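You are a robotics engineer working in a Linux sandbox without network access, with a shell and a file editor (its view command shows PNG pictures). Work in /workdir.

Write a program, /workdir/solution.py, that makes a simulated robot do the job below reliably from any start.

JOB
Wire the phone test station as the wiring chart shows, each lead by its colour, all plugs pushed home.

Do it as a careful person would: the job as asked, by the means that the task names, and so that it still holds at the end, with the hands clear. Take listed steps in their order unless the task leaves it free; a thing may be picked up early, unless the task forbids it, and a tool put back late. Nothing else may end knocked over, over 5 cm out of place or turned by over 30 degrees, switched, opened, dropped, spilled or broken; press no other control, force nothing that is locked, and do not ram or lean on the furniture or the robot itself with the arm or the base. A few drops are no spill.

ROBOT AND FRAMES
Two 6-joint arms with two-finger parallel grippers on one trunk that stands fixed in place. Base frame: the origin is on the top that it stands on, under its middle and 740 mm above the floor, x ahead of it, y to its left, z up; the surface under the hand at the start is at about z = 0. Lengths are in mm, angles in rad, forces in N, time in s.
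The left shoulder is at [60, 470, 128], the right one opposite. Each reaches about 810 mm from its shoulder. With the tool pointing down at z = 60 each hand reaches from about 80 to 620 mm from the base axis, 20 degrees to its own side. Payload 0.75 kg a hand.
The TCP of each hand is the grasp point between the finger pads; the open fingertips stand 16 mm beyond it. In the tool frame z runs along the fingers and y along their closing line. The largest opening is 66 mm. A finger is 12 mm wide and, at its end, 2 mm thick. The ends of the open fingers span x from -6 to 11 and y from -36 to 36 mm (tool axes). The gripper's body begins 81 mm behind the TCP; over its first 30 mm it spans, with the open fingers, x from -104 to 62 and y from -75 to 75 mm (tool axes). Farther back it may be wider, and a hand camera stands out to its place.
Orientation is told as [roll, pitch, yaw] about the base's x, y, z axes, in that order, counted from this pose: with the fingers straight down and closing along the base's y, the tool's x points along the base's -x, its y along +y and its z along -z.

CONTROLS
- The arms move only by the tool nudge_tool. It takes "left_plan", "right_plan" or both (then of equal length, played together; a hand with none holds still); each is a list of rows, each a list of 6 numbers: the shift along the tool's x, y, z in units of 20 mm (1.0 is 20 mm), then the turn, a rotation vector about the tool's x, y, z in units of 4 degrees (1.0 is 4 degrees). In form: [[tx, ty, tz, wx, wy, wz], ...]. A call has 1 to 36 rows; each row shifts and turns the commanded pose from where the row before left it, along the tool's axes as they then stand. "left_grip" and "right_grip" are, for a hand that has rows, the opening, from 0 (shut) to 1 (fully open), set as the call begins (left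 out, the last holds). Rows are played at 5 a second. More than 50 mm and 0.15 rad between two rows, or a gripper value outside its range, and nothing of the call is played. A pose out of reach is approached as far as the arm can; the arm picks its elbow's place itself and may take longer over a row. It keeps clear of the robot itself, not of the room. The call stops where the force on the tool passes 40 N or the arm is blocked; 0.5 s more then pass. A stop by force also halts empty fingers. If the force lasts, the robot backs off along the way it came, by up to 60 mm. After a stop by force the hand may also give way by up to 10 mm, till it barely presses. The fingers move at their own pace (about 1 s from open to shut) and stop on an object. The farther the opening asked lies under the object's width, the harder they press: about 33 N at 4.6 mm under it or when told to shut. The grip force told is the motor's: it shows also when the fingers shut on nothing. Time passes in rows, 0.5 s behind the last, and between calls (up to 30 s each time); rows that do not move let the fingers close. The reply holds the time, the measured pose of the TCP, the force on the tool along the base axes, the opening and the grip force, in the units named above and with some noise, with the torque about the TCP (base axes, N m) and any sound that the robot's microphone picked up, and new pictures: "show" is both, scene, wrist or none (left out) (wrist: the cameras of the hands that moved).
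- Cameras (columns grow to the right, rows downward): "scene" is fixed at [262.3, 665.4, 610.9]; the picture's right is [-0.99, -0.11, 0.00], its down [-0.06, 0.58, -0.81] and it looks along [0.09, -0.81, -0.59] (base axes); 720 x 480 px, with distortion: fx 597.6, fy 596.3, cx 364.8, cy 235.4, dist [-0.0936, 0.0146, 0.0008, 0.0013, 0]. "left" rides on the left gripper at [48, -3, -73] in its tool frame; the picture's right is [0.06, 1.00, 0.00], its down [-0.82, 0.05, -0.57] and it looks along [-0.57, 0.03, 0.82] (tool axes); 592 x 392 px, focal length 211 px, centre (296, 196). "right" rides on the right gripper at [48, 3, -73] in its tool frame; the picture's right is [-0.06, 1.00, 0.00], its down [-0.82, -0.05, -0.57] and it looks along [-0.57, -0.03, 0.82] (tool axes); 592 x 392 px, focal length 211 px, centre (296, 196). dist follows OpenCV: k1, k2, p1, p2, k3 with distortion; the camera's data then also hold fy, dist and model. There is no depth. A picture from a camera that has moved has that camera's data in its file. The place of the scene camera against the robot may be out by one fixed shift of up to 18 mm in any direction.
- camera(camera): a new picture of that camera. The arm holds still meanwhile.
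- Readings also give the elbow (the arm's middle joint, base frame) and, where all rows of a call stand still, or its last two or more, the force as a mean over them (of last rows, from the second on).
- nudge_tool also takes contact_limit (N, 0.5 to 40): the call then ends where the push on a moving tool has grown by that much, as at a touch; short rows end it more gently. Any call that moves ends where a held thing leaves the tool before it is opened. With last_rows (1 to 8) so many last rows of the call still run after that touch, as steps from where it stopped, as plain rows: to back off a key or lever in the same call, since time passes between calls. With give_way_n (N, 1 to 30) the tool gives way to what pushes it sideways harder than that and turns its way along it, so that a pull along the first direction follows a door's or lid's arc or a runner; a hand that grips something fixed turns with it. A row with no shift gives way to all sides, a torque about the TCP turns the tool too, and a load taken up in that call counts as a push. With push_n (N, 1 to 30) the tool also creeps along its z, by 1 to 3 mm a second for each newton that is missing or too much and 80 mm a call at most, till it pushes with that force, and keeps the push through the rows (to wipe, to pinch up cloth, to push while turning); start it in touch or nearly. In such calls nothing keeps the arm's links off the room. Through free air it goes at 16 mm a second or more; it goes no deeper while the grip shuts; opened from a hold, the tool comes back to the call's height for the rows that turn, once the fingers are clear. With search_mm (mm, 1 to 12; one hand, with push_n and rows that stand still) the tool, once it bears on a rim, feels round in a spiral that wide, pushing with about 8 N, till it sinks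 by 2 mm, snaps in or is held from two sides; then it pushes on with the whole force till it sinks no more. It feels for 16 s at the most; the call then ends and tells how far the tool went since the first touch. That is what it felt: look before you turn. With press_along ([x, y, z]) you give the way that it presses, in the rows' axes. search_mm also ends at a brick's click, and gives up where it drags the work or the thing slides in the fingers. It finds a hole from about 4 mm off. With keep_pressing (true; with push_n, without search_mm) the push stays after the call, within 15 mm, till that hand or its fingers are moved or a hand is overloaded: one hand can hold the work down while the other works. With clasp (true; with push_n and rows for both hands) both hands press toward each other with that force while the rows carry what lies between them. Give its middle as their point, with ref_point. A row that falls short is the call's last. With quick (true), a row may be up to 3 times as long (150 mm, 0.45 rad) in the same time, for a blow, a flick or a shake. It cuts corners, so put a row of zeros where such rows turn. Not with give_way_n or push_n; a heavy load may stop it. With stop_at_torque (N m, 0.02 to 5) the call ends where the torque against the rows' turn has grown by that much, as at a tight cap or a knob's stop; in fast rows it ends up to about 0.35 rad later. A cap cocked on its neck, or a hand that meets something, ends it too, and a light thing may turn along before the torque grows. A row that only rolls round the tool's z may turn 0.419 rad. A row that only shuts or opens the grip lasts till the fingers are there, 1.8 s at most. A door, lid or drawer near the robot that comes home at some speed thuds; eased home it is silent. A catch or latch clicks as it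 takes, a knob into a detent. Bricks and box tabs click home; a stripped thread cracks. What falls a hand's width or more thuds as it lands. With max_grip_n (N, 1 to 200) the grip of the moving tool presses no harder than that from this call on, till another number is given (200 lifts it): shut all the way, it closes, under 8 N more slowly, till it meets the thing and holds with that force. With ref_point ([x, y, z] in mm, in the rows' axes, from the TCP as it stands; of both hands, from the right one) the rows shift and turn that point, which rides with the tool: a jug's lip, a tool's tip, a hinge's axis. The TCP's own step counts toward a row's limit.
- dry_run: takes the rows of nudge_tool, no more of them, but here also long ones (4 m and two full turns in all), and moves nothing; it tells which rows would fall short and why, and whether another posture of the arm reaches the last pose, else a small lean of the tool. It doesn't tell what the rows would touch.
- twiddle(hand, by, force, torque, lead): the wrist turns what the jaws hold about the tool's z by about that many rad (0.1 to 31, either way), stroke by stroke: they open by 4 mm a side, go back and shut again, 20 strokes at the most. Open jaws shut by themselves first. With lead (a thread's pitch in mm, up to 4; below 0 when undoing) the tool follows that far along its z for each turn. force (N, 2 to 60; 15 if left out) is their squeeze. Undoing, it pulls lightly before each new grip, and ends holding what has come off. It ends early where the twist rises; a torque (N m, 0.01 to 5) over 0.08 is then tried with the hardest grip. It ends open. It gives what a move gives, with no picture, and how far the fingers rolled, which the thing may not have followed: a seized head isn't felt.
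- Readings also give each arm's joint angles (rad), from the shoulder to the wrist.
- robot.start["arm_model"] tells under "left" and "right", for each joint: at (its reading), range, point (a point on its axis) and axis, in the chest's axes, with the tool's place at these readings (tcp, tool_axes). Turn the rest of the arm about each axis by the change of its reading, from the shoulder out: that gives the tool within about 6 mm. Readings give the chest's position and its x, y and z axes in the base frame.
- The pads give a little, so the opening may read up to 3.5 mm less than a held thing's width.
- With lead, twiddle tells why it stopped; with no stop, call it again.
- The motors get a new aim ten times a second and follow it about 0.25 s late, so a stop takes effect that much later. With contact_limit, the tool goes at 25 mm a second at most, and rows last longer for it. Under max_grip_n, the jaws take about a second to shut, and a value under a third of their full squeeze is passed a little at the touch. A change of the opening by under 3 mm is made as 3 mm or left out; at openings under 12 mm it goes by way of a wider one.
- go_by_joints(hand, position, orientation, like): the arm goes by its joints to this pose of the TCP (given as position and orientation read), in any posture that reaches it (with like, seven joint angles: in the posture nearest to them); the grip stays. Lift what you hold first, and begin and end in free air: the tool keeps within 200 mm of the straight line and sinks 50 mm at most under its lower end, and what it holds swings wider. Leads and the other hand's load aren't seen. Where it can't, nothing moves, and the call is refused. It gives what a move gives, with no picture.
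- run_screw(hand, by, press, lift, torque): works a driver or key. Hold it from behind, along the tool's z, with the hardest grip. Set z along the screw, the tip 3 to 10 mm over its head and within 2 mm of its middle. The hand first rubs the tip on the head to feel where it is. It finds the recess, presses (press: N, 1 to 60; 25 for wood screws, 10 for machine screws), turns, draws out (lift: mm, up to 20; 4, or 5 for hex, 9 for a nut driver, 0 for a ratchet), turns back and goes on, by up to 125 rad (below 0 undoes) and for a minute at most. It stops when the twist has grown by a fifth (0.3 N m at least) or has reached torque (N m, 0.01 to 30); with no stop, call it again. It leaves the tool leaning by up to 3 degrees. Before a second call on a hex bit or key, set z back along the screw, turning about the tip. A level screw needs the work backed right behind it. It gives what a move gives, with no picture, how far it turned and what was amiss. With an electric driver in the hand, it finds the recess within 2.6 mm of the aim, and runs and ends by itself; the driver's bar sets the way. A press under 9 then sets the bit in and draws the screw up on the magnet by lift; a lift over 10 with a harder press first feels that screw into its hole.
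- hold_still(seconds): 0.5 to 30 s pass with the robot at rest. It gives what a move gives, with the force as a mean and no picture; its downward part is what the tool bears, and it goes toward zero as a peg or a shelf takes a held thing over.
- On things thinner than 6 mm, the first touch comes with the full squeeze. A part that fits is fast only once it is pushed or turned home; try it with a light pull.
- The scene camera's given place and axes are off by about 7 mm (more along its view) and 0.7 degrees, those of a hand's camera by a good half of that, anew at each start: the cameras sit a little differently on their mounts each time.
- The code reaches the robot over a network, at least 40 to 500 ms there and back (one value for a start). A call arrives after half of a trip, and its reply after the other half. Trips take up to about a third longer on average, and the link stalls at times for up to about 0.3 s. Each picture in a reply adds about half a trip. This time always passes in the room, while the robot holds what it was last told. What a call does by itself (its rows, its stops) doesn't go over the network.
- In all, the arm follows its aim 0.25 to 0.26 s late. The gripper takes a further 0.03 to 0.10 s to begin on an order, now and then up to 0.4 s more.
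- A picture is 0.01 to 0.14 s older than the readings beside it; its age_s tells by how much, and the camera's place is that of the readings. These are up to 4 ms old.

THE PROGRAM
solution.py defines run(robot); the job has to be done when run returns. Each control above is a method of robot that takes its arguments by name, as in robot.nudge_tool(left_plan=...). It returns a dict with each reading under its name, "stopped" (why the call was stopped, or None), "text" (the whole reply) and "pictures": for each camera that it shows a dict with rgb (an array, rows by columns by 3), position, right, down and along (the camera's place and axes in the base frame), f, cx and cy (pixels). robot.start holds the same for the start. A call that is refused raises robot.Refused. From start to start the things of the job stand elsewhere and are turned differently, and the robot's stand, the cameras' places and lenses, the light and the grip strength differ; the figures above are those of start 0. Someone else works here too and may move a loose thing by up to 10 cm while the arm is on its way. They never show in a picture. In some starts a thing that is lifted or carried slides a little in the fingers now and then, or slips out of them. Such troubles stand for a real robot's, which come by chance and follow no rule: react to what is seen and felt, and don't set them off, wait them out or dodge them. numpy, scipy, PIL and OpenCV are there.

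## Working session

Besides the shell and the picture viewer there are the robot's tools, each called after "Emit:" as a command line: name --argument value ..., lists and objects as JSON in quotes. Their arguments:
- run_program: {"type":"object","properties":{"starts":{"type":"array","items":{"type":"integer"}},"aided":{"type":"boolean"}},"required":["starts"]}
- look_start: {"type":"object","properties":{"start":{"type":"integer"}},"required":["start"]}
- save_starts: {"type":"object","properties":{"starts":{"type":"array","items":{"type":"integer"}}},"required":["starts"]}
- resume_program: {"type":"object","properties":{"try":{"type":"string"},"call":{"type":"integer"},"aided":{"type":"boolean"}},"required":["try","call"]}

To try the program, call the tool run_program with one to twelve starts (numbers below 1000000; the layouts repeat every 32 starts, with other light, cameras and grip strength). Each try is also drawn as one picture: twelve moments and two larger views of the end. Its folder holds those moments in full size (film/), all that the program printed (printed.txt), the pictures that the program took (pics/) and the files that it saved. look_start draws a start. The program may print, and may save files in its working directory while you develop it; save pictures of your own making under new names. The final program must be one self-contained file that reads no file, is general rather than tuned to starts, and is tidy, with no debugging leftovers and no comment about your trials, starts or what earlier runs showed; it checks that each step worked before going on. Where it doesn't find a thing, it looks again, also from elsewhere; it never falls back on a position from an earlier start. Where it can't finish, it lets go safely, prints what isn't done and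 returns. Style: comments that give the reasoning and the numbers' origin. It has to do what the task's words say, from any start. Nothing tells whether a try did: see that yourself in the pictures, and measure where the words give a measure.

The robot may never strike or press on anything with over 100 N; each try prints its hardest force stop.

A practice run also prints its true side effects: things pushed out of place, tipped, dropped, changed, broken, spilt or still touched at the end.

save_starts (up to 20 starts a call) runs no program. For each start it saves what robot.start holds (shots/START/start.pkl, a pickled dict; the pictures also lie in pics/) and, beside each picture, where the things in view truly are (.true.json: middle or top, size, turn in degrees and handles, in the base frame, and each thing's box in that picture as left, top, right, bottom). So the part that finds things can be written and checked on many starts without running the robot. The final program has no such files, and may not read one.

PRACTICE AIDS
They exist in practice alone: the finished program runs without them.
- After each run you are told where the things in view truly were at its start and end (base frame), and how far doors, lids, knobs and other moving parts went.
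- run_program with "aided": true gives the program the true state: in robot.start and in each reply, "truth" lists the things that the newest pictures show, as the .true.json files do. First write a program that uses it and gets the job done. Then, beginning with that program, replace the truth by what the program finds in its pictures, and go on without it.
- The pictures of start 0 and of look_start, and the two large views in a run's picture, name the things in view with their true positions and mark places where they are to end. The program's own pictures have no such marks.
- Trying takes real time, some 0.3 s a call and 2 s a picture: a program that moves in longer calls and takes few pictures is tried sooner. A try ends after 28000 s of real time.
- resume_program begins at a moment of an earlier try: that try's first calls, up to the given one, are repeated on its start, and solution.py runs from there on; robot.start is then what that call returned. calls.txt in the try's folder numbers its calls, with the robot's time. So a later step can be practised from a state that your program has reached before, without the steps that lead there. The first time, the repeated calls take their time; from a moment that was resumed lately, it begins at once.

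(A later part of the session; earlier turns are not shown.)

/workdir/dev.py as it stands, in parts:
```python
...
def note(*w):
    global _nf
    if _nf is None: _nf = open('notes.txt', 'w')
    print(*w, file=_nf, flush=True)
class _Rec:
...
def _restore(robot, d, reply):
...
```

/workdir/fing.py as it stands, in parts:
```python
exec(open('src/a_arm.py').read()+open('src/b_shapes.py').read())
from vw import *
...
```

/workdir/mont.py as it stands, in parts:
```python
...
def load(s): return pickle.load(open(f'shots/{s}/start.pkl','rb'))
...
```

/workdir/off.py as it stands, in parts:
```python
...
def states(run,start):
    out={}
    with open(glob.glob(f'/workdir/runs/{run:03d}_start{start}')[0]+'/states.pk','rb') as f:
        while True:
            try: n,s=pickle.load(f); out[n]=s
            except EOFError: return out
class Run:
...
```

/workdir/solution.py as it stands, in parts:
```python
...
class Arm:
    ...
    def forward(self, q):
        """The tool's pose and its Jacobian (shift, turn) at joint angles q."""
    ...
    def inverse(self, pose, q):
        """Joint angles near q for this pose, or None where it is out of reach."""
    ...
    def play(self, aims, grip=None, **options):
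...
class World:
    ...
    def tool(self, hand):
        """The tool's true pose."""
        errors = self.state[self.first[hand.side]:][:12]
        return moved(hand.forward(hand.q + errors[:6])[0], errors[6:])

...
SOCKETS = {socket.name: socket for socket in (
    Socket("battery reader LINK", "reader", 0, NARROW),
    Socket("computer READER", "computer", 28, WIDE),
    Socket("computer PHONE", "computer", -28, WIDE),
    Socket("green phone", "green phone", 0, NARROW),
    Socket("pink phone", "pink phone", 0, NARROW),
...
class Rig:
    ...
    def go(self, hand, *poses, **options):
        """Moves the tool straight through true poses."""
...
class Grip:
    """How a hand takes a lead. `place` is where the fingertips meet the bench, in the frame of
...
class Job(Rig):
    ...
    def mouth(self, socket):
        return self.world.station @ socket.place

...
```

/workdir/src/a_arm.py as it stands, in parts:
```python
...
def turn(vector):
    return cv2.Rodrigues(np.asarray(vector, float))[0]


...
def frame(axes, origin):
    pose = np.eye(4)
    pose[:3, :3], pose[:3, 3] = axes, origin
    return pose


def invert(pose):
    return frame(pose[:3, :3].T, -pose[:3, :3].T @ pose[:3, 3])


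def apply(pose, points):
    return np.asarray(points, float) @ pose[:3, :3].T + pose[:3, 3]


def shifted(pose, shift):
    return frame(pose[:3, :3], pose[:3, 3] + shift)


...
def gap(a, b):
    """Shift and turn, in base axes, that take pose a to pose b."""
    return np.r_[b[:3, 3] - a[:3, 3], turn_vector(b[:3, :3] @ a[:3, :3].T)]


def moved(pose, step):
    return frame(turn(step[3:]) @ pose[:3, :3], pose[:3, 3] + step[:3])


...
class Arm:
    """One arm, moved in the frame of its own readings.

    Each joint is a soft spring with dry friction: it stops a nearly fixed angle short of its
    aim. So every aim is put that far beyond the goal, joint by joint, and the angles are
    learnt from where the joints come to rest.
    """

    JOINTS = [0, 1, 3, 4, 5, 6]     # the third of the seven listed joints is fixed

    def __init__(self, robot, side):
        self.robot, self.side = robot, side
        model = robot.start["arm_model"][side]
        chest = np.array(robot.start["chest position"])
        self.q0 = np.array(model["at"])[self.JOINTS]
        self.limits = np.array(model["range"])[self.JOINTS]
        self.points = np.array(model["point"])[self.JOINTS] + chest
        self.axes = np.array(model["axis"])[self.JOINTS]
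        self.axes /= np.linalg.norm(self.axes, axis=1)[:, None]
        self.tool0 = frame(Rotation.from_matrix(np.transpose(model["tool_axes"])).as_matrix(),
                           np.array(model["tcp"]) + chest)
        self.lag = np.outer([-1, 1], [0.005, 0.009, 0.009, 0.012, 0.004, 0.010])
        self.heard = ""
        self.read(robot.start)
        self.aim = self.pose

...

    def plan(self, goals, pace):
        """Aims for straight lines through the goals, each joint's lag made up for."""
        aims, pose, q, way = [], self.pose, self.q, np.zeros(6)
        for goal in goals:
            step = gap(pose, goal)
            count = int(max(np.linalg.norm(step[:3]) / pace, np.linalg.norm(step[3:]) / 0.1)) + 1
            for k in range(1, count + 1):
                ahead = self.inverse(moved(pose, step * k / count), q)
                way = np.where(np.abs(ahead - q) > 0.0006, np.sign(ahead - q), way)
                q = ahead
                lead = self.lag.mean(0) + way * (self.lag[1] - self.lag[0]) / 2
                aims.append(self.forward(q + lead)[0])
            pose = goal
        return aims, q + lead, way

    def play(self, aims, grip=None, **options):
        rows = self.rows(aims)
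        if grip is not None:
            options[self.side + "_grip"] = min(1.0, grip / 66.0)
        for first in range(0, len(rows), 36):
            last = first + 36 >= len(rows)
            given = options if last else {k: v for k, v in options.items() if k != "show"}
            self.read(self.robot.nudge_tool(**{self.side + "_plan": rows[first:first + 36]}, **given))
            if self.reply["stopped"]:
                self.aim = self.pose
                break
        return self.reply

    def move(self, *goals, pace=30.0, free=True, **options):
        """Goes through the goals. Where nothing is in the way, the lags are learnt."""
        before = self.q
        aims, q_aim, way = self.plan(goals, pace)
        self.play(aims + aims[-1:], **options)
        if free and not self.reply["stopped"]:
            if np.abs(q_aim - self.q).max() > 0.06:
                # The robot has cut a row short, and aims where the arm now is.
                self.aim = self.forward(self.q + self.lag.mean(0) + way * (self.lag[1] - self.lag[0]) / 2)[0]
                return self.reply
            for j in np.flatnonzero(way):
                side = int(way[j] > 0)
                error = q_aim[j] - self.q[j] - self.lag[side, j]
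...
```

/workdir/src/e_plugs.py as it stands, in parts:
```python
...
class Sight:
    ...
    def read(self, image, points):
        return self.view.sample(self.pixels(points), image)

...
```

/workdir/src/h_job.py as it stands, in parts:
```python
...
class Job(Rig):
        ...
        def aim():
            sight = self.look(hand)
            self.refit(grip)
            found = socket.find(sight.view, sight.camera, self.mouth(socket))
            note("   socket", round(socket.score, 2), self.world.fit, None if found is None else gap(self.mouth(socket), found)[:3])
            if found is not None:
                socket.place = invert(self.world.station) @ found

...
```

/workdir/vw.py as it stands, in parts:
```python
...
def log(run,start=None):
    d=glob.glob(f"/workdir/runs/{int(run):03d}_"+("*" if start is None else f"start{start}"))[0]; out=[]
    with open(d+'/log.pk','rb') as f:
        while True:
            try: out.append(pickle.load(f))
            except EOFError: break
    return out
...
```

```bash
cd /workdir && cat > lag4.py <<'E'
exec(open('lag3.py').read().split('def ev')[0])
def ev(sE=(3,.015),ssag=.002,walk=300,shalf=.003,hwalk=.001,noise=.0012,grav=0.015,g0=.015,pr=False,mv=.001):
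    errs=[];small=[];first=[]
    for rec in D:
        x=np.r_[.004,.009,.008,.0015,.0015,.004,np.zeros(6),np.array([0,1,1,1,1,0])*g0]
        P=np.diag(np.r_[[shalf]*6,[.004]*6,[grav]*6]**2); infl=True
        for r in rec:
            if r[0]=='stop': infl=True;continue
            _,pose,n,y,way,dq,J,st=r
            if infl:
                Ji=np.linalg.inv(J);P[6:12,6:12]+=Ji@np.diag(np.r_[[sE[0]]*3,[sE[1]]*3]**2)@Ji.T
            d=min(1,(np.linalg.norm(st[:3])+200*np.linalg.norm(st[3:]))/walk)
            i=np.arange(6,12);P[i,i]+=d*ssag**2;i=np.arange(6);P[i,i]+=d*hwalk**2
            Hm=np.c_[np.diag(way),np.eye(6),np.diag(J[2]/500)]
            use=dq*way>mv
            e=(y-Hm@x)*use
            c=J@e;(first if infl else small if np.linalg.norm(st[:3])<30 else errs).append(np.linalg.norm(c[:3]));infl=False
            Hm=Hm[use];S=Hm@P@Hm.T+noise**2*np.eye(use.sum());K=P@Hm.T@np.linalg.inv(S);x=x+K@e[use];P=P-K@Hm@P
        if pr: print(x*1000)
    return [np.percentile(e,[50,90]).round(2).tolist() for e in (errs,small,first)]
print(ev(pr=True))
for k,vs in dict(sE=[(1,.002),(5,.03)],ssag=[.001,.004],hwalk=[.0003,.002],noise=[.0005,.002],grav=[1e-6,.03],g0=[0,.03]).items():
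    for v in vs: print(k,v,ev(**{k:v}))
print('nograv',ev(grav=1e-6,g0=0,ssag=.003))
E
python3 lag4.py
```

```text
[  4.47  11.25   6.22   3.24   3.27   1.44 -10.58  27.44 -13.13  11.02   3.32 -19.39   0.    42.33 -22.94 -19.07  43.38  -0.03]
[ 4.33 13.04  7.73  1.22  1.61  4.96 -3.38 41.79 14.5   6.14  5.66 -5.7   0.   41.86 31.37 -1.45 31.75  0.  ]
[  3.98   7.63   7.37   1.65   1.13   3.96  -0.65  12.99   8.37  18.94   7.58 -14.58   0.    21.35  41.06 -20.68   1.88   0.11]
[ -3.2    9.14   8.15  -2.72   2.08  -2.91  19.3   21.33   9.88 -19.25  -2.44  18.52   0.    24.36   1.6    5.33  22.25  -0.  ]
[ 4.49  6.92  8.43 -1.62  1.79 -0.36  0.83  9.82  9.36  1.32  4.68  1.04  0.    3.6  25.38  2.76 25.3   0.  ]
[  4.65   6.65   8.15  -5.71   4.67  -1.06  -4.4    2.45  -8.03  26.37  12.21 -16.16   0.     4.77   2.45  16.66  -4.    -0.01]
[[2.49, 6.34], [1.92, 3.67], [0.0, 5.86]]
sE (1, 0.002) [[2.53, 6.08], [1.91, 3.72], [0.0, 5.86]]
sE (5, 0.03) [[2.55, 6.31], [1.95, 3.74], [0.0, 5.86]]
ssag 0.001 [[2.56, 5.99], [2.03, 3.75], [0.0, 5.86]]
ssag 0.004 [[2.54, 6.6], [1.75, 3.67], [0.0, 5.86]]
hwalk 0.0003 [[2.56, 5.99], [1.84, 3.55], [0.0, 5.86]]
hwalk 0.002 [[2.55, 5.82], [1.96, 3.99], [0.0, 5.86]]
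noise 0.0005 [[2.56, 6.2], [2.01, 4.06], [0.0, 5.86]]
noise 0.002 [[2.51, 6.05], [1.89, 3.54], [0.0, 5.86]]
grav 1e-06 [[2.49, 6.42], [1.77, 3.73], [0.0, 5.86]]
grav 0.03 [[2.52, 6.5], [1.94, 3.73], [0.0, 5.86]]
g0 0 [[2.57, 6.36], [1.91, 3.76], [0.0, 3.01]]
g0 0.03 [[2.45, 6.37], [1.89, 3.75], [0.0, 9.84]]
nograv [[2.65, 6.7], [1.79, 4.4], [0.0, 3.01]]
```

```bash
cd /workdir && cat > devx.py <<'E'


# ---- experiment helpers
def deg(g): return np.r_[g[:3], np.degrees(g[3:])]
def resume(robot, run, n):
    with open(f'/workdir/runs/{run}/states.pk', 'rb') as f:
        while True:
            k, s = _pk.load(f)
            if k == n: break
    robot = _Rec(robot); job = _restore(robot, s, robot.start); robot.__dict__['job'] = job
    return job
E
cat > x7.py <<'E'
def run(robot):
    job = resume(robot, '013_start0', 31); H = job.busy
    qa = H.inverse(H.aim, H.q); out = []
    def step(dq, rows=2):
        nonlocal qa
        qa = qa + dq; H.play([H.forward(qa)[0]] * rows); out.append((qa.copy(), H.q.copy()))
        note((qa - q0) * 1000, (H.q - q0) * 1000, (qa - H.q) * 1000)
    q0 = H.q.copy()
    d = np.array([1, -1, 1, 1, 1, 1]) * 0.002
    for k in range(14): step(d)
    note('still'); step(0 * d, 10)
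    for k in range(24): step(-d)
    note('still'); step(0 * d, 10)
    for k in range(5): step(5 * d)
    for k in range(5): step(-5 * d)
    for k in range(3): step(15 * d); step(-15 * d)
    for k in range(2): step(15 * d, 6); step(-15 * d, 6)
E
cat src/*.py dev.py devx.py x7.py > solution.py
```

```text
(no output)
```

Emit:
resume_program --try "013_start0" --call 31 --aided true

```text
start 0: the program ran to its end; ended at 152 s after 60 calls; force stops 0; side effects: st yellow lead narrow is still touched; picture: runs/014_start0/film.png
truly, at the start (base frame, mm): yellow test lead middle [218.0, 50.0, 2.0]; wide yellow plug middle [338.0, 67.0, 5.0], turned -99.0 degrees; narrow yellow plug middle [327.0, -2.0, 4.0], turned -99.0 degrees; black test lead middle [280.0, 153.0, 2.0]; wide black plug middle [391.0, 204.0, 5.0], turned -82.0 degrees; narrow black plug middle [399.0, 134.0, 4.0], turned -82.0 degrees; red test lead middle [145.0, -144.0, 3.0]; wide red plug middle [260.0, -106.0, 5.0], turned -88.0 degrees; narrow red plug middle [261.0, -176.0, 5.0], turned -88.0 degrees; blue test lead middle [291.0, -171.0, 2.0]; wide blue plug middle [375.0, -82.0, 5.0], turned -60.0 degrees; narrow blue plug middle [408.0, -144.0, 4.0], turned -60.0 degrees; wiring chart middle [644.0, -98.0, 162.0], turned -98.0 degrees
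truly, at the end (base frame, mm): yellow test lead middle [310.0, 173.0, 20.0]; wide yellow plug middle [430.0, 148.0, 40.0], turned -90.0 degrees; narrow yellow plug middle [389.0, 239.0, 33.0], turned -91.0 degrees; black test lead middle [280.0, 155.0, 2.0]; wide black plug middle [391.0, 204.0, 5.0], turned -82.0 degrees; narrow black plug middle [399.0, 134.0, 4.0], turned -82.0 degrees; red test lead middle [145.0, -144.0, 3.0]; wide red plug middle [260.0, -106.0, 5.0], turned -88.0 degrees; narrow red plug middle [261.0, -176.0, 5.0], turned -88.0 degrees; blue test lead middle [291.0, -171.0, 2.0]; wide blue plug middle [375.0, -82.0, 5.0], turned -60.0 degrees; narrow blue plug middle [408.0, -144.0, 4.0], turned -60.0 degrees; wiring chart middle [644.0, -98.0, 162.0], turned -98.0 degrees
```

```bash
cd /workdir && cat runs/014_start0/notes.txt
```

```text
[-2.2  8.2  3.9 -0.8  8.   6.8] [-1.9  0.3  1.4  2.3 -1.6 -2.9] [-0.4  8.   2.5 -3.   9.7  9.7]
[-0.2  6.2  5.9  1.2 10.   8.8] [-1.3  0.8  2.8 -1.3  1.2  9.1] [ 1.1  5.4  3.1  2.6  8.8 -0.2]
[ 1.8  4.2  7.9  3.2 12.  10.8] [-1.9 -0.1  9.7 -2.2  6.7 15.7] [ 3.6  4.4 -1.7  5.4  5.3 -4.9]
[ 3.8  2.2  9.9  5.2 14.  12.8] [-1.6  0.4  9.  -0.2 10.3 15.9] [ 5.4  1.9  0.9  5.4  3.7 -3.1]
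[ 5.8  0.2 11.9  7.2 16.  14.8] [ 1.6 -0.4  9.7 -0.2 11.4 21.4] [ 4.1  0.7  2.3  7.4  4.7 -6.6]
[ 7.8 -1.8 13.9  9.2 18.  16.8] [ 3.7  0.2 12.   0.8 13.2 24.3] [ 4.  -2.   2.   8.4  4.9 -7.5]
[ 9.8 -3.8 15.9 11.2 20.  18.8] [ 7.9 -0.3 14.1  4.4 13.1 26.4] [ 1.9 -3.4  1.9  6.8  7.  -7.6]
[11.8 -5.8 17.9 13.2 22.  20.8] [10.6 -1.5 17.7  7.4 15.5 23.7] [ 1.1 -4.3  0.3  5.9  6.6 -2.9]
[13.8 -7.8 19.9 15.2 24.  22.8] [13.7 -0.8 17.2  6.4 17.6 29. ] [ 0.1 -7.   2.8  8.8  6.4 -6.2]
[15.8 -9.8 21.9 17.2 26.  24.8] [14.7 -1.7 18.4 13.8 28.5 31.9] [ 1.1 -8.1  3.6  3.4 -2.5 -7.1]
[ 17.8 -11.8  23.9  19.2  28.   26.8] [17.7 -1.8 18.5 13.8 28.5 32. ] [  0.1 -10.    5.4   5.5  -0.4  -5.1]
[ 19.8 -13.8  25.9  21.2  30.   28.8] [18.4 -4.3 19.8 15.3 28.3 31.8] [ 1.4 -9.4  6.1  5.9  1.7 -3. ]
[ 21.8 -15.8  27.9  23.2  32.   30.8] [19.7 -5.3 22.2 13.7 29.2 37.4] [  2.1 -10.4   5.8   9.5   2.9  -6.5]
[ 23.8 -17.8  29.9  25.2  34.   32.8] [21.6 -8.7 27.8 14.7 29.1 40. ] [ 2.1 -9.1  2.1 10.6  4.9 -7.2]
still
[ 23.8 -17.8  29.9  25.2  34.   32.8] [22.1 -9.4 28.9 14.4 29.1 40.8] [ 1.6 -8.3  1.1 10.9  4.9 -7.9]
[ 21.8 -15.8  27.9  23.2  32.   30.8] [ 21.7 -10.5  29.9  15.3  27.1  39.6] [ 0.  -5.3 -1.9  7.9  5.  -8.8]
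[ 19.8 -13.8  25.9  21.2  30.   28.8] [ 22.8 -10.5  30.7  11.3  26.4  44.1] [ -3.   -3.2  -4.7   9.9   3.7 -15.3]
[ 17.8 -11.8  23.9  19.2  28.   26.8] [ 22.8 -10.4  30.   11.7  26.8  43.6] [ -5.   -1.4  -6.1   7.5   1.3 -16.8]
[15.8 -9.8 21.9 17.2 26.  24.8] [ 22.3 -11.1  30.2  14.4  25.5  37.3] [ -6.5   1.3  -8.2   2.8   0.6 -12.4]
[13.8 -7.8 19.9 15.2 24.  22.8] [ 22.5 -10.3  28.7  14.1  28.1  37.4] [ -8.7   2.5  -8.8   1.1  -4.  -14.6]
[11.8 -5.8 17.9 13.2 22.  20.8] [ 20.6 -10.7  25.    6.2  24.   31.9] [ -8.8   4.9  -7.    7.   -1.9 -11.1]
[ 9.8 -3.8 15.9 11.2 20.  18.8] [ 21.  -10.3  24.3   4.7  24.1  33.4] [-11.2   6.5  -8.4   6.5  -4.  -14.6]
[ 7.8 -1.8 13.9  9.2 18.  16.8] [18.5 -9.7 21.7  3.9 23.6 33.8] [-10.8   8.   -7.8   5.3  -5.5 -17. ]
[ 5.8  0.2 11.9  7.2 16.  14.8] [17.1 -5.5 15.8  4.5 22.6 30.6] [-11.3   5.8  -3.9   2.7  -6.5 -15.7]
[ 3.8  2.2  9.9  5.2 14.  12.8] [11.4 -4.8 14.9  0.9 11.1 26.8] [ -7.6   7.1  -5.    4.4   2.9 -14. ]
[ 1.8  4.2  7.9  3.2 12.  10.8] [ 9.9 -2.4 13.   2.5 13.5 22.5] [ -8.1   6.7  -5.1   0.7  -1.5 -11.7]
[-0.2  6.2  5.9  1.2 10.   8.8] [ 7.3 -1.7 12.8  3.5 10.  19.6] [ -7.5   7.9  -6.9  -2.2   0.1 -10.8]
[-2.2  8.2  3.9 -0.8  8.   6.8] [ 4.5  2.7  9.2  2.8  9.  18.1] [ -6.8   5.5  -5.3  -3.6  -1.  -11.2]
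[-4.2 10.2  1.9 -2.8  6.   4.8] [-0.3  2.7  8.6 -0.1 -2.1 15.1] [ -4.    7.5  -6.6  -2.7   8.2 -10.3]
[-6.2 12.2 -0.1 -4.8  4.   2.8] [-0.3  3.2  7.4 -0.  -0.7 14.8] [ -6.    9.   -7.5  -4.8   4.7 -12. ]
[-8.2 14.2 -2.1 -6.8  2.   0.8] [-2.   5.5  9.  -6.5 -5.4 12.1] [ -6.3   8.7 -11.1  -0.3   7.4 -11.3]
[-10.2  16.2  -4.1  -8.8   0.   -1.2] [-1.7  7.3  6.1 -8.8 -4.8 13.9] [ -8.6   9.  -10.1   0.1   4.9 -15.1]
[-12.2  18.2  -6.1 -10.8  -2.   -3.2] [ -6.6  10.2   2.  -10.2  -4.    2.4] [-5.6  8.  -8.1 -0.5  2.  -5.6]
[-14.2  20.2  -8.1 -12.8  -4.   -5.2] [ -6.9  11.9  -0.5 -11.1  -3.8   4.3] [-7.3  8.3 -7.6 -1.7 -0.1 -9.5]
[-16.2  22.2 -10.1 -14.8  -6.   -7.2] [-10.7  15.   -3.2 -13.3 -11.4  -0.5] [-5.5  7.3 -6.9 -1.5  5.5 -6.7]
[-18.2  24.2 -12.1 -16.8  -8.   -9.2] [ -9.7  18.8  -4.1 -22.   -9.4   4.2] [ -8.6   5.5  -8.    5.2   1.5 -13.4]
[-20.2  26.2 -14.1 -18.8 -10.  -11.2] [-10.8  18.8  -5.1 -19.9 -11.1   1.2] [ -9.5   7.4  -8.9   1.1   1.2 -12.4]
[-22.2  28.2 -16.1 -20.8 -12.  -13.2] [-14.6  19.1  -5.5 -22.9 -12.    3. ] [ -7.6   9.1 -10.5   2.2   0.  -16.1]
[-24.2  30.2 -18.1 -22.8 -14.  -15.2] [-17.5  19.6  -7.2 -19.8 -18.8  -5.1] [ -6.8  10.7 -10.8  -3.    4.9 -10.1]
still
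[-24.2  30.2 -18.1 -22.8 -14.  -15.2] [-18.8  19.7  -7.9 -18.  -20.9  -7.9] [ -5.4  10.5 -10.2  -4.8   7.   -7.2]
[-14.2  20.2  -8.1 -12.8  -4.   -5.2] [-15.5  20.4  -8.6 -17.   -5.1  -1.7] [ 1.3 -0.2  0.5  4.2  1.2 -3.5]
[-4.2 10.2  1.9 -2.8  6.   4.8] [-6.4 20.3 -1.7 -8.9  0.2 15.9] [  2.2 -10.1   3.6   6.1   5.9 -11.1]
[ 5.8  0.2 11.9  7.2 16.  14.8] [-0.2  8.5  5.4  9.2 12.7 11. ] [ 5.9 -8.2  6.6 -1.9  3.3  3.8]
[15.8 -9.8 21.9 17.2 26.  24.8] [12.2  1.3 14.1  8.9 26.2 27. ] [  3.5 -11.1   7.9   8.3  -0.2  -2.2]
[ 25.8 -19.8  31.9  27.2  36.   34.8] [ 19.1 -11.6  28.9  24.2  32.2  38.2] [ 6.7 -8.1  3.   3.   3.8 -3.4]
[15.8 -9.8 21.9 17.2 26.  24.8] [ 20.5 -11.7  28.6  11.3  26.4  40.9] [ -4.7   1.9  -6.7   5.9  -0.4 -16.1]
[ 5.8  0.2 11.9  7.2 16.  14.8] [14.6 -9.1 22.5  5.4 15.1 20.9] [ -8.9   9.3 -10.6   1.8   1.   -6. ]
[-4.2 10.2  1.9 -2.8  6.   4.8] [ 0.7  0.5 10.2  3.2  3.2  6.8] [-4.9  9.8 -8.2 -6.   2.9 -2. ]
[-14.2  20.2  -8.1 -12.8  -4.   -5.2] [ -7.1  10.7   1.4 -13.4  -4.6   2.8] [-7.1  9.6 -9.4  0.6  0.6 -7.9]
[-24.2  30.2 -18.1 -22.8 -14.  -15.2] [-20.3  21.9 -13.9 -12.4 -12.  -15.3] [ -4.    8.4  -4.2 -10.4  -2.    0.1]
[ 5.8  0.2 11.9  7.2 16.  14.8] [ 6.3  9.3  5.9  0.2 13.6 21. ] [-0.6 -9.   6.   7.   2.4 -6.2]
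[-24.2  30.2 -18.1 -22.8 -14.  -15.2] [-16.7  20.7 -10.5 -17.3 -11.4  -7.3] [-7.6  9.5 -7.6 -5.5 -2.5 -7.9]
[ 5.8  0.2 11.9  7.2 16.  14.8] [ 3.5 12.9  4.8  3.2 12.1 18.7] [  2.2 -12.7   7.2   4.    4.   -3.9]
[-24.2  30.2 -18.1 -22.8 -14.  -15.2] [-16.8  23.6 -10.7 -15.  -11.8  -4.9] [ -7.5   6.6  -7.4  -7.8  -2.1 -10.3]
[ 5.8  0.2 11.9  7.2 16.  14.8] [-0.6 10.1  7.5  4.9  8.4 13.6] [ 6.3 -9.8  4.5  2.3  7.6  1.2]
[-24.2  30.2 -18.1 -22.8 -14.  -15.2] [-22.4  22.1 -10.7 -11.  -16.  -15.4] [ -1.9   8.1  -7.3 -11.8   2.1   0.2]
[ 5.8  0.2 11.9  7.2 16.  14.8] [ 0.5 10.1  4.9  5.  14.8 13.6] [ 5.3 -9.9  7.   2.2  1.3  1.2]
[-24.2  30.2 -18.1 -22.8 -14.  -15.2] [-21.6  20.4  -9.  -11.8 -15.1 -20.2] [ -2.6   9.9  -9.  -11.    1.1   5.1]
[ 5.8  0.2 11.9  7.2 16.  14.8] [ 4.5 11.2  8.1  0.6  9.6 19.7] [  1.3 -10.9   3.8   6.7   6.4  -4.8]
[-24.2  30.2 -18.1 -22.8 -14.  -15.2] [-17.6  25.  -12.2 -14.7 -12.1  -6. ] [-6.6  5.3 -5.9 -8.1 -1.9 -9.2]
```

```bash
cd /workdir && python3 - <<'E'
from off import *
L=log(14,0); R=Run(13,0); J=R.job(31); H=J.busy; aim=H.aim
for n,(name,k,o) in enumerate(L[1:],1):
    p0=H.pose; a0=aim; H.read(o)
    for r in k['left_plan']: aim=aim@frame(turn(np.radians(r[3:])*4),np.array(r[:3])*20)
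    f=lambda g:np.r_[g[:3],g[3:]*1000].round(1)
    print(n,o['t'],f(gap(a0,aim)),f(gap(p0,H.pose)),f(gap(H.pose,aim)),o['left_contact_force'])
E
```

```text
1 77.2 [-1.2  0.1  0.  -0.3  1.6  2. ] [-0.1  0.6 -0.6  0.   2.  -0. ] [-1.2  3.2 -3.9 12.7  8.2 11.4] [1.1, -0.2, 0.3]
2 78.3 [-1.2  0.1  0.  -0.3  1.6  2. ] [-0.3  0.9 -0.5  0.   0.   9. ] [-2.1  2.4 -3.3 12.3  9.8  4.4] [0.6, -1.3, 0.5]
3 79.7 [-1.2  0.1  0.  -0.3  1.6  2. ] [-1.8  3.  -1.7  6.1  5.   8.3] [-1.4 -0.5 -1.6  5.8  6.4 -1.9] [0.2, 0.9, -0.4]
4 80.8 [-1.2  0.1  0.  -0.3  1.6  2. ] [-0.3  0.4 -0.2  1.8  2.   2.9] [-2.3 -0.8 -1.3  3.8  6.  -2.9] [0.8, 0.6, 0.0]
5 81.9 [-1.2  0.1  0.  -0.3  1.6  2. ] [-0.9 -0.7  0.1 -1.8 -0.   2.1] [-2.5 -0.  -1.4  5.2  7.6 -3. ] [0.6, -0.9, -0.3]
6 83.1 [-1.2  0.1  0.  -0.3  1.6  2. ] [-1.3  0.3 -1.   1.7  3.   1.9] [-2.4 -0.2 -0.4  3.2  6.2 -2.9] [0.9, -1.9, -0.2]
7 84.2 [-1.2  0.1  0.  -0.3  1.6  2. ] [-1.8 -0.9 -0.6 -1.8  3.   0.1] [-1.8  0.8  0.3  4.7  4.8 -1. ] [1.9, -1.0, -0.4]
8 85.4 [-1.2  0.1  0.  -0.3  1.6  2. ] [-1.9  0.4 -0.8  3.5  4.  -2.1] [-1.   0.5  1.1  0.9  2.3  3.1] [1.3, -1.4, -1.1]
9 86.5 [-1.2  0.1  0.  -0.3  1.6  2. ] [-0.6 -0.6 -0.1  0.  -0.   2. ] [-1.6  1.2  1.2  0.7  3.9  3.1] [1.7, -0.9, -0.8]
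10 87.7 [-1.2  0.1  0.  -0.3  1.6  2. ] [-1.8  1.8 -0.6  4.3  7.1 11.3] [-0.9 -0.4  1.9 -3.9 -1.6 -6.2] [0.4, -1.0, -0.5]
11 88.8 [-1.2  0.1  0.  -0.2  1.6  2. ] [-0.7 -0.9  0.  -0.   0.  -3. ] [-1.4  0.6  1.9 -4.2 -0.  -1.2] [1.0, -1.2, -0.7]
12 90.0 [-1.2  0.1  0.  -0.2  1.6  2. ] [-0.5 -0.1  0.5 -1.8 -0.   0.1] [-2.   0.8  1.4 -2.7  1.6  0.6] [2.0, -1.1, -1.1]
13 91.1 [-1.2  0.1  0.  -0.2  1.6  2. ] [-0.7  0.4 -0.2  0.  -0.   3. ] [-2.5  0.6  1.7 -2.9  3.1 -0.4] [2.2, -1.8, 0.7]
14 92.3 [-1.2  0.1  0.  -0.2  1.6  2. ] [-1.8  0.7 -0.4 -0.   2.   1. ] [-1.9 -0.   2.1 -3.1  2.7  0.6] [1.7, -1.1, -0.8]
15 95.0 [0. 0. 0. 0. 0. 0.] [-0.3  0.1  0.   0.   0.   0. ] [-1.6 -0.1  2.1 -3.1  2.7  0.6] [1.6, -1.2, 0.0]
16 96.2 [ 1.2 -0.1 -0.   0.2 -1.6 -2. ] [-0.1 -0.1  0.1 -1.8 -0.  -0.9] [-0.3 -0.1  2.  -1.1  1.2 -0.5] [0.9, 0.3, -0.7]
17 97.3 [ 1.2 -0.1 -0.   0.2 -1.6 -2. ] [ 0.  -0.1  0.   0.  -2.  -0. ] [ 0.9 -0.2  1.9 -0.9  1.6 -2.4] [0.7, -0.7, -0.1]
18 98.5 [ 1.2 -0.1 -0.   0.2 -1.6 -2. ] [ 0.1 -0.1  0.1  0.   0.   0. ] [ 1.9 -0.2  1.8 -0.6  0.  -4.4] [1.0, -0.2, -0.2]
19 99.6 [ 1.2 -0.1 -0.   0.2 -1.6 -2. ] [-0.1 -0.2  0.1 -0.   1.  -4. ] [ 3.2 -0.1  1.7 -0.4 -2.6 -2.4] [-0.6, -0.3, -0.7]
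20 100.8 [ 1.2 -0.1 -0.   0.3 -1.6 -2. ] [0.2 0.1 0.1 1.8 0.  0.9] [ 4.1 -0.4  1.5 -1.9 -4.2 -5.3] [-0.4, -0.5, -0.8]
21 101.9 [ 1.2 -0.1 -0.   0.3 -1.6 -2. ] [  2.4  -1.    1.7   0.1  -8.  -10. ] [ 2.9  0.5 -0.2 -1.7  2.3  2.7] [-0.6, 0.2, -0.3]
22 103.1 [ 1.2 -0.1 -0.   0.3 -1.6 -2. ] [ 0.2 -0.2  0.1  0.  -1.   0. ] [ 3.8  0.6 -0.3 -1.5  1.7  0.7] [-0.3, 1.2, -0.8]
23 104.2 [ 1.2 -0.1 -0.   0.3 -1.6 -2. ] [ 1.3  0.   0.6 -1.8 -2.   2.1] [ 3.7  0.5 -1.   0.6  2.1 -3.3] [-1.6, 0.7, 0.1]
24 105.4 [ 1.2 -0.1 -0.   0.3 -1.6 -2. ] [ 1.6 -1.1  0.1 -0.9 -1.  -1.5] [ 3.3  1.5 -1.1  1.7  1.6 -3.8] [-1.2, 0.7, -0.9]
25 106.5 [ 1.2 -0.1 -0.   0.3 -1.6 -2. ] [ 2.4 -0.5  0.4 -6.1 -5.  -5.3] [ 2.   1.9 -1.5  8.2  5.  -0.6] [-0.4, 0.8, 0.2]
26 107.7 [ 1.2 -0.1 -0.   0.3 -1.6 -2. ] [ 0.4  0.5 -0.5  3.5  2.  -0.1] [ 2.8  1.3 -1.1  5.   1.4 -2.4] [-2.0, 1.3, -0.1]
27 108.9 [ 1.2 -0.1 -0.   0.3 -1.6 -2. ] [ 0.7  0.1 -0.2 -1.8 -0.  -0.9] [ 3.2  1.1 -0.9  7.  -0.1 -3.5] [-1.3, 0.0, -0.3]
28 110.1 [ 1.2 -0.1 -0.   0.3 -1.6 -2. ] [ 1.4  0.  -0.6  0.9  0.   0.5] [ 3.   1.  -0.4  6.5 -1.7 -5.9] [-2.1, 0.3, 0.1]
29 111.2 [ 1.2 -0.1 -0.   0.3 -1.6 -2. ] [ 2.1 -0.7  0.6 -7.  -5.  -4.8] [ 2.   1.6 -1.  13.8  1.7 -3.1] [-1.5, 0.4, -0.3]
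30 112.4 [ 1.2 -0.1 -0.   0.3 -1.6 -2. ] [0.2 0.  0.1 0.9 0.  0.5] [ 3.   1.5 -1.2 13.3  0.1 -5.6] [-1.0, 0.7, 1.3]
31 113.5 [ 1.2 -0.1 -0.   0.3 -1.6 -2. ] [ 0.7  0.4 -0.9  3.5 -2.  -7.1] [ 3.5  1.  -0.3 10.1  0.5 -0.4] [-1.5, 1.0, -0.6]
32 114.7 [ 1.2 -0.1 -0.   0.3 -1.6 -2. ] [ 0.8 -0.6  0.3 -0.  -2.  -0. ] [ 3.8  1.5 -0.6 10.4  0.9 -2.4] [-1.3, 0.9, 0.1]
33 115.8 [ 1.2 -0.1 -0.   0.3 -1.6 -2. ] [ 2.1  0.9  0.1  6.1 -1.1 -5.7] [ 2.9  0.6 -0.8  4.6  0.4  1.3] [-0.8, 1.6, -0.6]
34 117.0 [ 1.2 -0.1 -0.   0.3 -1.6 -2. ] [ 0.7 -0.4  0.1 -0.9 -1.   1.5] [ 3.3  0.9 -0.9  5.9 -0.2 -2.2] [-1.4, 1.1, -0.3]
35 118.1 [ 1.2 -0.1 -0.   0.4 -1.6 -2. ] [ 2.  -0.7 -0.1 -2.7 -3.  -5.4] [ 2.5  1.5 -0.9  8.9  1.2  1.2] [-1.0, 0.7, 0.2]
36 119.3 [ 1.2 -0.1 -0.   0.4 -1.6 -2. ] [ 0.5  0.3 -0.8  6.1 -2.1 -1.6] [ 3.1  1.1 -0.1  3.1  1.7  0.9] [-1.6, 1.4, 0.7]
37 120.4 [ 1.2 -0.1 -0.   0.4 -1.6 -2. ] [ 0.4 -0.3  0.2 -1.8  0.  -1. ] [ 3.9  1.4 -0.4  5.3  0.1 -0.1] [-1.4, 1.3, -1.0]
38 121.6 [ 1.2 -0.1 -0.   0.4 -1.6 -2. ] [ 1.3  1.1  0.2 -0.  -2.   3. ] [ 3.7  0.2 -0.6  5.7  0.5 -5.1] [-1.7, 0.8, 0.2]
39 122.8 [ 1.2 -0.1 -0.   0.4 -1.6 -2. ] [ 1.1 -0.9  0.3 -4.4 -0.9 -5.4] [ 3.8  1.1 -1.  10.5 -0.1 -1.7] [-0.6, 0.7, 0.1]
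40 125.5 [0. 0. 0. 0. 0. 0.] [ 0.4 -0.2  0.1 -1.7  0.  -1. ] [ 3.4  1.3 -1.1 12.2 -0.2 -0.7] [-1.6, 0.3, -0.3]
41 126.7 [-5.8  0.3  0.2 -1.8  7.8 10. ] [-1.5  1.8 -0.5  9.7  4.8 10.3] [-0.9 -0.2 -0.3  0.6  2.9 -1.1] [-0.2, -0.2, 0.2]
42 127.8 [-5.8  0.4  0.2 -1.7  7.8 10. ] [-4.9 -0.4 -2.5 -3.4 10.  14.1] [-1.8  0.6  2.4  2.4  0.7 -5.2] [0.7, 0.0, -1.3]
43 128.9 [-5.8  0.5  0.2 -1.5  7.9  9.9] [-5.   1.   1.3 -0.  10.   7. ] [-2.5  0.1  1.3  0.9 -1.4 -2.3] [1.1, -1.3, -0.3]
44 130.1 [-5.8  0.6  0.2 -1.3  7.9  9.9] [-5.3  0.6  0.   5.3  4.1  7.8] [-3.   0.1  1.5 -5.8  2.4 -0.2] [1.4, -1.2, -1.3]
45 131.2 [-5.8  0.7  0.2 -1.2  7.9  9.9] [-6.5  1.8 -0.3 -6.5 10.9 15.8] [-2.3 -1.1  1.9 -0.5 -0.7 -6.1] [2.1, -1.7, -1.8]
46 132.4 [ 5.8 -0.7 -0.2  1.2 -7.9 -9.9] [  1.4  -1.2   0.9   0.2  -9.  -10. ] [ 2.1 -0.5  0.9  0.5  0.5 -5.9] [-1.3, 0.5, 0.2]
47 133.5 [ 5.8 -0.6 -0.2  1.3 -7.9 -9.9] [  3.9  -1.7   1.3   0.1  -8.  -21. ] [ 4.   0.6 -0.6  1.7  0.6  5.1] [-0.9, 1.2, -0.9]
48 134.7 [ 5.8 -0.5 -0.2  1.5 -7.9 -9.9] [ 6.6 -0.6  0.3 -4.4 -6.  -5.3] [ 3.1  0.7 -1.1  7.6 -1.3  0.6] [-1.4, 2.0, -0.1]
49 135.8 [  5.8  -0.4  -0.2   1.7  -7.8 -10. ] [  5.5  -0.2  -0.3   5.2 -10.  -10.2] [ 3.4  0.5 -1.   4.1  0.8  0.8] [-0.7, 1.0, 0.2]
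50 137.0 [  5.8  -0.3  -0.2   1.8  -7.8 -10. ] [ 6.6 -0.5  0.2 -1.  -4.  -5.5] [ 2.6  0.7 -1.5  6.9 -3.1 -3.6] [-2.5, 1.9, 0.7]
51 138.1 [-17.3   1.2   0.7  -5.   23.5  29.9] [-13.    0.4  -2.1   2.8  18.   25.4] [-1.7  1.5  1.3 -0.9  2.6  0.8] [1.9, -0.5, 0.2]
52 139.2 [ 17.3  -1.2  -0.7   5.  -23.5 -29.9] [ 11.8  -0.5   1.8  -1.9 -19.  -24.9] [ 3.8  0.8 -1.2  6.  -2.  -4.1] [-0.9, 1.3, -0.3]
53 140.4 [-17.3   1.2   0.7  -5.   23.5  29.9] [-11.3   0.9  -3.    1.9  22.   26.9] [-2.2  1.1  2.5 -0.9 -0.4 -1.2] [1.6, -1.0, -0.5]
54 141.6 [ 17.3  -1.2  -0.7   5.  -23.5 -29.9] [ 11.   -0.9   1.8  -2.8 -19.  -23.4] [ 4.1  0.8  0.   6.8 -5.  -7.6] [-1.5, 1.0, -0.5]
55 142.7 [-17.3   1.2   0.7  -5.   23.5  29.9] [-10.6   2.   -1.5   1.   19.   22.5] [-2.6 -0.   2.2  0.9 -0.4 -0.3] [1.2, -1.5, -1.0]
56 143.8 [ 17.3  -1.2  -0.7   5.  -23.5 -29.9] [ 11.8  -1.2   2.   -2.8 -19.  -25.4] [ 2.9 -0.  -0.5  8.6 -5.1 -4.7] [-1.0, 0.8, 1.1]
57 145.8 [-17.3   1.2   0.7  -5.   23.5  29.9] [-11.7   1.4  -1.4   6.3  19.   27.3] [-2.7 -0.2  1.6 -2.7 -0.5 -2.2] [1.5, -1.2, -0.6]
58 147.8 [ 17.3  -1.2  -0.7   5.  -23.5 -29.9] [ 11.2  -1.1   1.6  -2.8 -19.  -32.4] [ 3.4 -0.3 -0.7  5.1 -5.   0.4] [-1.9, 1.3, -0.1]
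59 149.7 [-17.3   1.2   0.7  -5.   23.5  29.9] [-12.3  -0.1  -2.6   1.1  18.   28.5] [-1.6  1.   2.6 -0.9  0.6  1.8] [1.2, -1.1, -0.9]
60 151.7 [ 17.3  -1.2  -0.7   5.  -23.5 -29.9] [ 12.1  -1.1   1.8  -2.8 -18.  -20.4] [ 3.6  0.9  0.1  6.8 -5.  -7.6] [-1.7, 0.6, -0.1]
```

```bash
cd /workdir && cat > lag5.py <<'E'
exec(open('lag3.py').read().split('def ev')[0])
def ev(h=(4.5,9,7.5,2.5,2,3.5),gain=.5,g=(0,.02,.02,0,.02,0),hg=0.,mv=.002,pr=False,reset=1):
    errs=[];small=[];first=[];g=np.array(g)
    for rec in D:
        s=np.zeros(6); hh=np.array(h)/1000; infl=True
        for r in rec:
            if r[0]=='stop':
                infl=True; s=s*(1-reset); continue
            _,pose,n,y,way,dq,J,st=r
            use=dq*way>mv
            e=(y-hh*way-s-g*J[2]/500)
            e=e*(use|(e*way>0))
            c=J@(e*use);(first if infl else small if np.linalg.norm(st[:3])<30 else errs).append(np.linalg.norm(c[:3]))
            s+=e*(0.9 if infl else gain); hh+=hg*e*way*(not infl); infl=False
        if pr: print(hh*1000,s*1000)
    return [np.percentile(e,[50,90]).round(2).tolist() for e in (errs,small,first)]
print(ev(pr=True))
for k,vs in dict(gain=[.3,.7,1],g=[(0,)*6,(0,.01,.01,0,.01,0),(0,.03,.03,0,.03,0),(0,.02,.01,0,0,0),(0,.02,.02,0,0,0)],hg=[.05,.1,.2],reset=[0],h=[(4,8,6,2,2,3),(5,10,9,3,3,4),(4.5,9,7.5,0,0,0),(4.5,9,7.5,5,5,5)]).items():
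    for v in vs: print(k,v,ev(**{k:v}))
E
python3 lag5.py
```

```text
[4.5 9.  7.5 2.5 2.  3.5] [-11.18   7.55  11.71  14.98   5.08 -16.78]
[4.5 9.  7.5 2.5 2.  3.5] [-3.26 21.37  6.    5.98  5.04 -7.01]
[4.5 9.  7.5 2.5 2.  3.5] [-0.  0. -0.  0.  0. -0.]
[4.5 9.  7.5 2.5 2.  3.5] [ 15.39  12.62  10.24 -15.41   9.73  15.34]
[4.5 9.  7.5 2.5 2.  3.5] [ 0.66 15.26  3.52 -1.96  3.48  3.19]
[4.5 9.  7.5 2.5 2.  3.5] [ -2.26   9.31   2.5   26.3    9.62 -17.28]
[[2.52, 7.51], [1.53, 2.58], [0.0, 7.62]]
gain 0.3 [[2.5, 7.51], [1.65, 3.69], [0.0, 7.62]]
gain 0.7 [[2.49, 7.58], [1.43, 2.56], [0.0, 7.62]]
gain 1 [[2.54, 7.9], [1.37, 2.71], [0.0, 7.62]]
g (0, 0, 0, 0, 0, 0) [[2.49, 5.55], [1.47, 2.71], [0.0, 2.61]]
g (0, 0.01, 0.01, 0, 0.01, 0) [[2.41, 5.18], [1.46, 2.53], [0.0, 4.19]]
g (0, 0.03, 0.03, 0, 0.03, 0) [[2.61, 12.06], [1.61, 3.26], [0.0, 11.11]]
g (0, 0.02, 0.01, 0, 0, 0) [[2.52, 5.85], [1.52, 2.63], [0.0, 6.18]]
g (0, 0.02, 0.02, 0, 0, 0) [[2.49, 7.4], [1.49, 2.61], [0.0, 7.61]]
hg 0.05 [[2.53, 7.77], [1.53, 2.89], [0.0, 7.62]]
hg 0.1 [[2.48, 7.75], [1.57, 2.99], [0.0, 7.62]]
hg 0.2 [[2.4, 7.61], [1.53, 3.33], [0.0, 7.62]]
reset 0 [[2.19, 4.87], [1.56, 2.58], [0.0, 6.37]]
h (4, 8, 6, 2, 2, 3) [[2.74, 6.73], [1.59, 2.7], [0.0, 7.73]]
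h (5, 10, 9, 3, 3, 4) [[2.63, 8.19], [1.67, 2.68], [0.0, 7.51]]
h (4.5, 9, 7.5, 0, 0, 0) [[2.53, 7.9], [1.55, 2.52], [0.0, 7.46]]
h (4.5, 9, 7.5, 5, 5, 5) [[2.72, 7.13], [1.71, 3.08], [0.0, 7.83]]
```

```bash
cd /workdir && cp -r src src_ctx3 && python3 - <<'E'
s=open('src/a_arm.py').read()
s=s.replace('''    Each joint is a soft spring with dry friction: it stops a nearly fixed angle short of its
    aim. So every aim is put that far beyond the goal, joint by joint, and the angles are
    learnt from where the joints come to rest.
    """

    JOINTS = [0, 1, 3, 4, 5, 6]     # the third of the seven listed joints is fixed
''','''    Each joint is a soft spring with dry friction: it sags, and stops a nearly fixed angle short
    of its aim. So every aim is put that far beyond the goal, joint by joint, and the sag is
    learnt from where the joints come to rest.
    """

    JOINTS = [0, 1, 3, 4, 5, 6]     # the third of the seven listed joints is fixed
    FRICTION = np.array([4.5, 9.0, 7.5, 2.5, 2.0, 3.5]) / 1000      # half the dead band measured at each joint
''')
s=s.replace('''        self.lag = np.outer([-1, 1], [0.005, 0.009, 0.009, 0.012, 0.004, 0.010])
''','''        self.sag = np.zeros(6)
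        self.adrift = False         # whether the robot has moved the aim by itself
''')
i=s.index('    def plan(self')
s=s[:i]+'''    def plan(self, goals, pace):
        """Aims for straight lines through the goals, and the way each joint turns at the end."""
        aims, pose, q, way = [], self.pose, self.q, np.zeros(6)
        for goal in goals:
            step = gap(pose, goal)
            count = int(max(np.linalg.norm(step[:3]) / pace, np.linalg.norm(step[3:]) / 0.1)) + 1
            for k in range(1, count + 1):
                ahead = self.inverse(moved(pose, step * k / count), q)
                way = np.where(np.abs(ahead - q) > 0.0006, np.sign(ahead - q), way)
                q = ahead
                aims.append(self.forward(q + self.sag + way * self.FRICTION)[0])
            pose = goal
        return aims, q, way

    def play(self, aims, grip=None, **options):
        rows = self.rows(aims)
        if grip is not None:
            options[self.side + "_grip"] = min(1.0, grip / 66.0)
        for first in range(0, len(rows), 36):
            last = first + 36 >= len(rows)
            given = options if last else {k: v for k, v in options.items() if k != "show"}
            self.read(self.robot.nudge_tool(**{self.side + "_plan": rows[first:first + 36]}, **given))
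            if self.reply["stopped"]:
                self.aim, self.adrift = self.pose, False
                break
            self.adrift |= "push_n" in options
        return self.reply

    def move(self, *goals, pace=30.0, free=True, **options):
        """Goes through the goals. Where nothing is in the way, the sag is learnt."""
        before = self.q
        aims, goal, way = self.plan(goals, pace)
        self.play(aims + aims[-1:], **options)
        if free and not self.reply["stopped"]:
            short = goal - self.q
            if self.adrift or np.abs(short).max() > 0.05:
                self.aim, self.adrift = self.forward(self.q + self.sag + way * self.FRICTION)[0], False
            else:
                # A joint that hasn't stirred tells something only if it should have.
                telling = ((self.q - before) * way > 0.002) | (short * way > 0)
                self.sag = np.clip(self.sag + 0.7 * short * telling, -0.05, 0.05)
        return self.reply
'''
open('src/a_arm.py','w').write(s)
E
cat >> devx.py <<'E'
_resume = resume
def resume(robot, run, n):
    job = _resume(robot, run, n)
    for H in job.hands:
        if not hasattr(H, 'sag'): H.sag = H.lag.mean(0); H.adrift = False
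    return job
E
cat > x8.py <<'E'
def run(robot):
    job = resume(robot, RUN, CALL); hand = job.busy; socket = SOCKETS[NAME]; nose = socket.kind.nose
    grip = Grip(hand, 0.5, socket.kind)
    def before(distance, dy=0, dz=0):
        return job.mouth(socket) @ shifted(np.eye(4), (-nose - distance, dy, dz)) @ invert(job.held.pose)
    def off(): return apply(invert(job.mouth(socket)) @ job.world.tool(hand) @ job.held.pose, (nose, 0, 0))
    for dy, dz in [(0, 0), (0, 0), (1, 0), (-1, 0), (0, 1), (0, -1), (2, 0), (-2, 0), (0, 2), (0, -2), (1, 1), (-1, -1), (1, -1), (-1, 1), (3, 0), (-3, 0), (0, 3), (0, -3), (0, 0), (0, 0)]:
        job.go(hand, before(14), pace=8)
        job.go(hand, before(8, dy, dz), pace=4)
        for k in range(5):
            job.go(hand, before(max(2, 5 - k), dy, dz), pace=4)
            if np.hypot(*(off()[1:] - (dy, dz))) < 0.7 and off()[0] > -3.6: break
        a = off()
        job.go(hand, before(-4.5, dy, dz), pace=2, free=False)
        note((dy, dz), k, a, off(), hand.reply[hand.side + '_contact_force'], hand.heard[-8:])
E
(cat src/*.py dev.py devx.py; echo "RUN,CALL,NAME='013_start0',295,'green phone'"; cat x8.py) > solution.py
```

```text
(no output)
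```

Emit:
resume_program --try "013_start0" --call 295 --aided true

```text
start 0: the program ran to its end; ended at 1030 s after 148 calls; force stops 1, the hardest at 43 N; side effects: st red lead narrow is still touched; picture: runs/015_start0/film.png
truly, at the start (base frame, mm): yellow test lead middle [218.0, 50.0, 2.0]; wide yellow plug middle [338.0, 67.0, 5.0], turned -99.0 degrees; narrow yellow plug middle [327.0, -2.0, 4.0], turned -99.0 degrees; black test lead middle [280.0, 153.0, 2.0]; wide black plug middle [391.0, 204.0, 5.0], turned -82.0 degrees; narrow black plug middle [399.0, 134.0, 4.0], turned -82.0 degrees; red test lead middle [145.0, -144.0, 3.0]; wide red plug middle [260.0, -106.0, 5.0], turned -88.0 degrees; narrow red plug middle [261.0, -176.0, 5.0], turned -88.0 degrees; blue test lead middle [291.0, -171.0, 2.0]; wide blue plug middle [375.0, -82.0, 5.0], turned -60.0 degrees; narrow blue plug middle [408.0, -144.0, 4.0], turned -60.0 degrees; wiring chart middle [644.0, -98.0, 162.0], turned -98.0 degrees
truly, at the end (base frame, mm): yellow test lead middle [367.0, 123.0, 27.0]; wide yellow plug middle [430.0, 148.0, 40.0], turned -90.0 degrees; narrow yellow plug middle [429.0, 234.0, 40.0], turned -86.0 degrees; black test lead middle [371.0, 1.0, 26.0]; wide black plug middle [430.0, 91.0, 40.0], turned -86.0 degrees; narrow black plug middle [429.0, -100.0, 41.0], turned -91.0 degrees; red test lead middle [340.0, -83.0, 34.0]; wide red plug middle [430.0, -191.0, 40.0], turned -91.0 degrees; narrow red plug middle [423.0, 2.0, 39.0], turned -90.0 degrees; blue test lead middle [325.0, -267.0, 22.0]; wide blue plug middle [430.0, -315.0, 40.0], turned -90.0 degrees; narrow blue plug middle [429.0, -239.0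, 40.0], turned -90.0 degrees; wiring chart middle [644.0, -98.0, 162.0], turned -98.0 degrees
```

```bash
cd /workdir && cat runs/015_start0/notes.txt
```

```text
(0, 0) 4 [-2.7  0.4 -1.4] [-0.3 -0.  -1.2] [-5.1, -5.5, 0.7] 
(0, 0) 3 [-2.1  0.6 -0. ] [-0.6  2.2 -1.3] [-3.2, -3.9, 0.8] 
(1, 0) 4 [-1.6  1.1  0.6] [-0.4  1.3 -0.2] [-6.1, -7.6, 1.3] 
(-1, 0) 4 [-1.9 -0.4 -0.1] [-0.6  0.9 -0.6] [-4.2, -5.5, 1.1] 
(0, 1) 2 [-2.7 -0.6  1.3] [-0.1  1.1  0.4] [-7.2, -7.9, 2.4] 
(0, -1) 4 [-1.1  0.5  0.5] [-0.3  1.1 -1.6] [-5.3, -5.9, 3.6] 
(2, 0) 1 [-3.4  2.4  0.2] [-0.4  2.6 -1.2] [-5.7, -5.0, 0.3] 
(-2, 0) 2 [-1.4 -1.7  0.2] [-0.4  0.3  0.1] [-4.1, -4.9, 2.1] 
(0, 2) 4 [-3.3 -2.1 -1.2] [-0.1  2.7  1.9] [-5.1, -5.2, -0.1] 
(0, -2) 4 [-2.  -0.8 -2.9] [-0.2  1.2 -2. ] [-4.3, -4.0, -0.3] 
(1, 1) 4 [-1.5  2.1  0.1] [-0.1  0.5  0.2] [-5.3, -6.8, -0.3] 
(-1, -1) 2 [-3.1 -1.4 -0.6] [-0.5  1.4 -2. ] [-3.3, -4.4, 0.2] 
(1, -1) 4 [-2.4  1.4 -1.4] [-0.1  1.1 -1.4] [-5.2, -6.6, 1.4] 
(-1, 1) 4 [-1.2 -0.5  0.2] [-0.4  0.4  0.4] [-3.7, -4.2, 1.3] 
(3, 0) 4 [-0.8  3.1  0.3] [-0.2  5.7 -1.3] [-2.1, -3.4, 0.6] 
(-3, 0) 4 [-1.9 -3.6 -1.8] [ 0.4 -1.3 -0.7] [-4.5, -4.1, 1.1] 
(0, 3) 4 [-1.7 -1.7  2. ] [-0.3  1.6  2. ] [-5.5, -4.9, 0.0] 
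(0, -3) 4 [-1.7 -0.7 -4.6] [-0.3  1.3 -2.2] [-5.6, -5.6, -1.0] 
(0, 0) 3 [-1.7 -0.2 -0.6] [-0.   1.  -0.8] [-5.3, -4.6, 0.2] 
(0, 0) 3 [-1.5  0.2 -0.5] [-0.4  1.3 -0.6] [-3.8, -3.6, 0.2] 
```

```bash
cd /workdir && python3 - <<'E'
from off import *
for run,call in((14,31),(15,295)):
    L=log(run,0); R=Run(13,0); J=R.job(call); H=J.busy; aim=H.aim; T=[];D=[]
    for n,(name,k,o) in enumerate(L[1:],1):
        H.read(o)
        for r in k[H.side+'_plan']: aim=aim@frame(turn(np.radians(r[3:])*4),np.array(r[:3])*20)
        Jc=H.forward(H.q)[1].copy(); Jc[:3]/=1000
        T.append(Jc.T@np.r_[o[H.side+'_contact_force'],o[H.side+'_moment']]); D.append(H.inverse(aim,H.q)-H.q)
    T=np.array(T);D=np.array(D)
    for j in range(6):
        p=np.polyfit(D[:,j],T[:,j],1); print(run,j,p.round(2),np.corrcoef(D[:,j],T[:,j])[0,1].round(2),D[:,j].std().round(4), T[:,j].std().round(3))
E
```

```text
14 0 [7.39 0.01] 0.2 0.0051 0.189
14 1 [2.43 0.11] 0.09 0.0076 0.215
14 2 [-80.55  -0.11] -0.84 0.0059 0.563
14 3 [-13.59   0.06] -0.6 0.0056 0.126
14 4 [-28.63   0.09] -0.39 0.0036 0.268
14 5 [-2.96 -0.01] -0.43 0.0057 0.039
15 0 [-3.92 -0.05] -0.05 0.005 0.401
15 1 [-8.24  0.04] -0.18 0.0115 0.532
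15 2 [-62.98   0.78] -0.73 0.009 0.779
15 3 [-6.    0.13] -0.11 0.0036 0.186
15 4 [-6.02  0.32] -0.05 0.0047 0.595
15 5 [-2.77 -0.01] -0.52 0.0057 0.031
```

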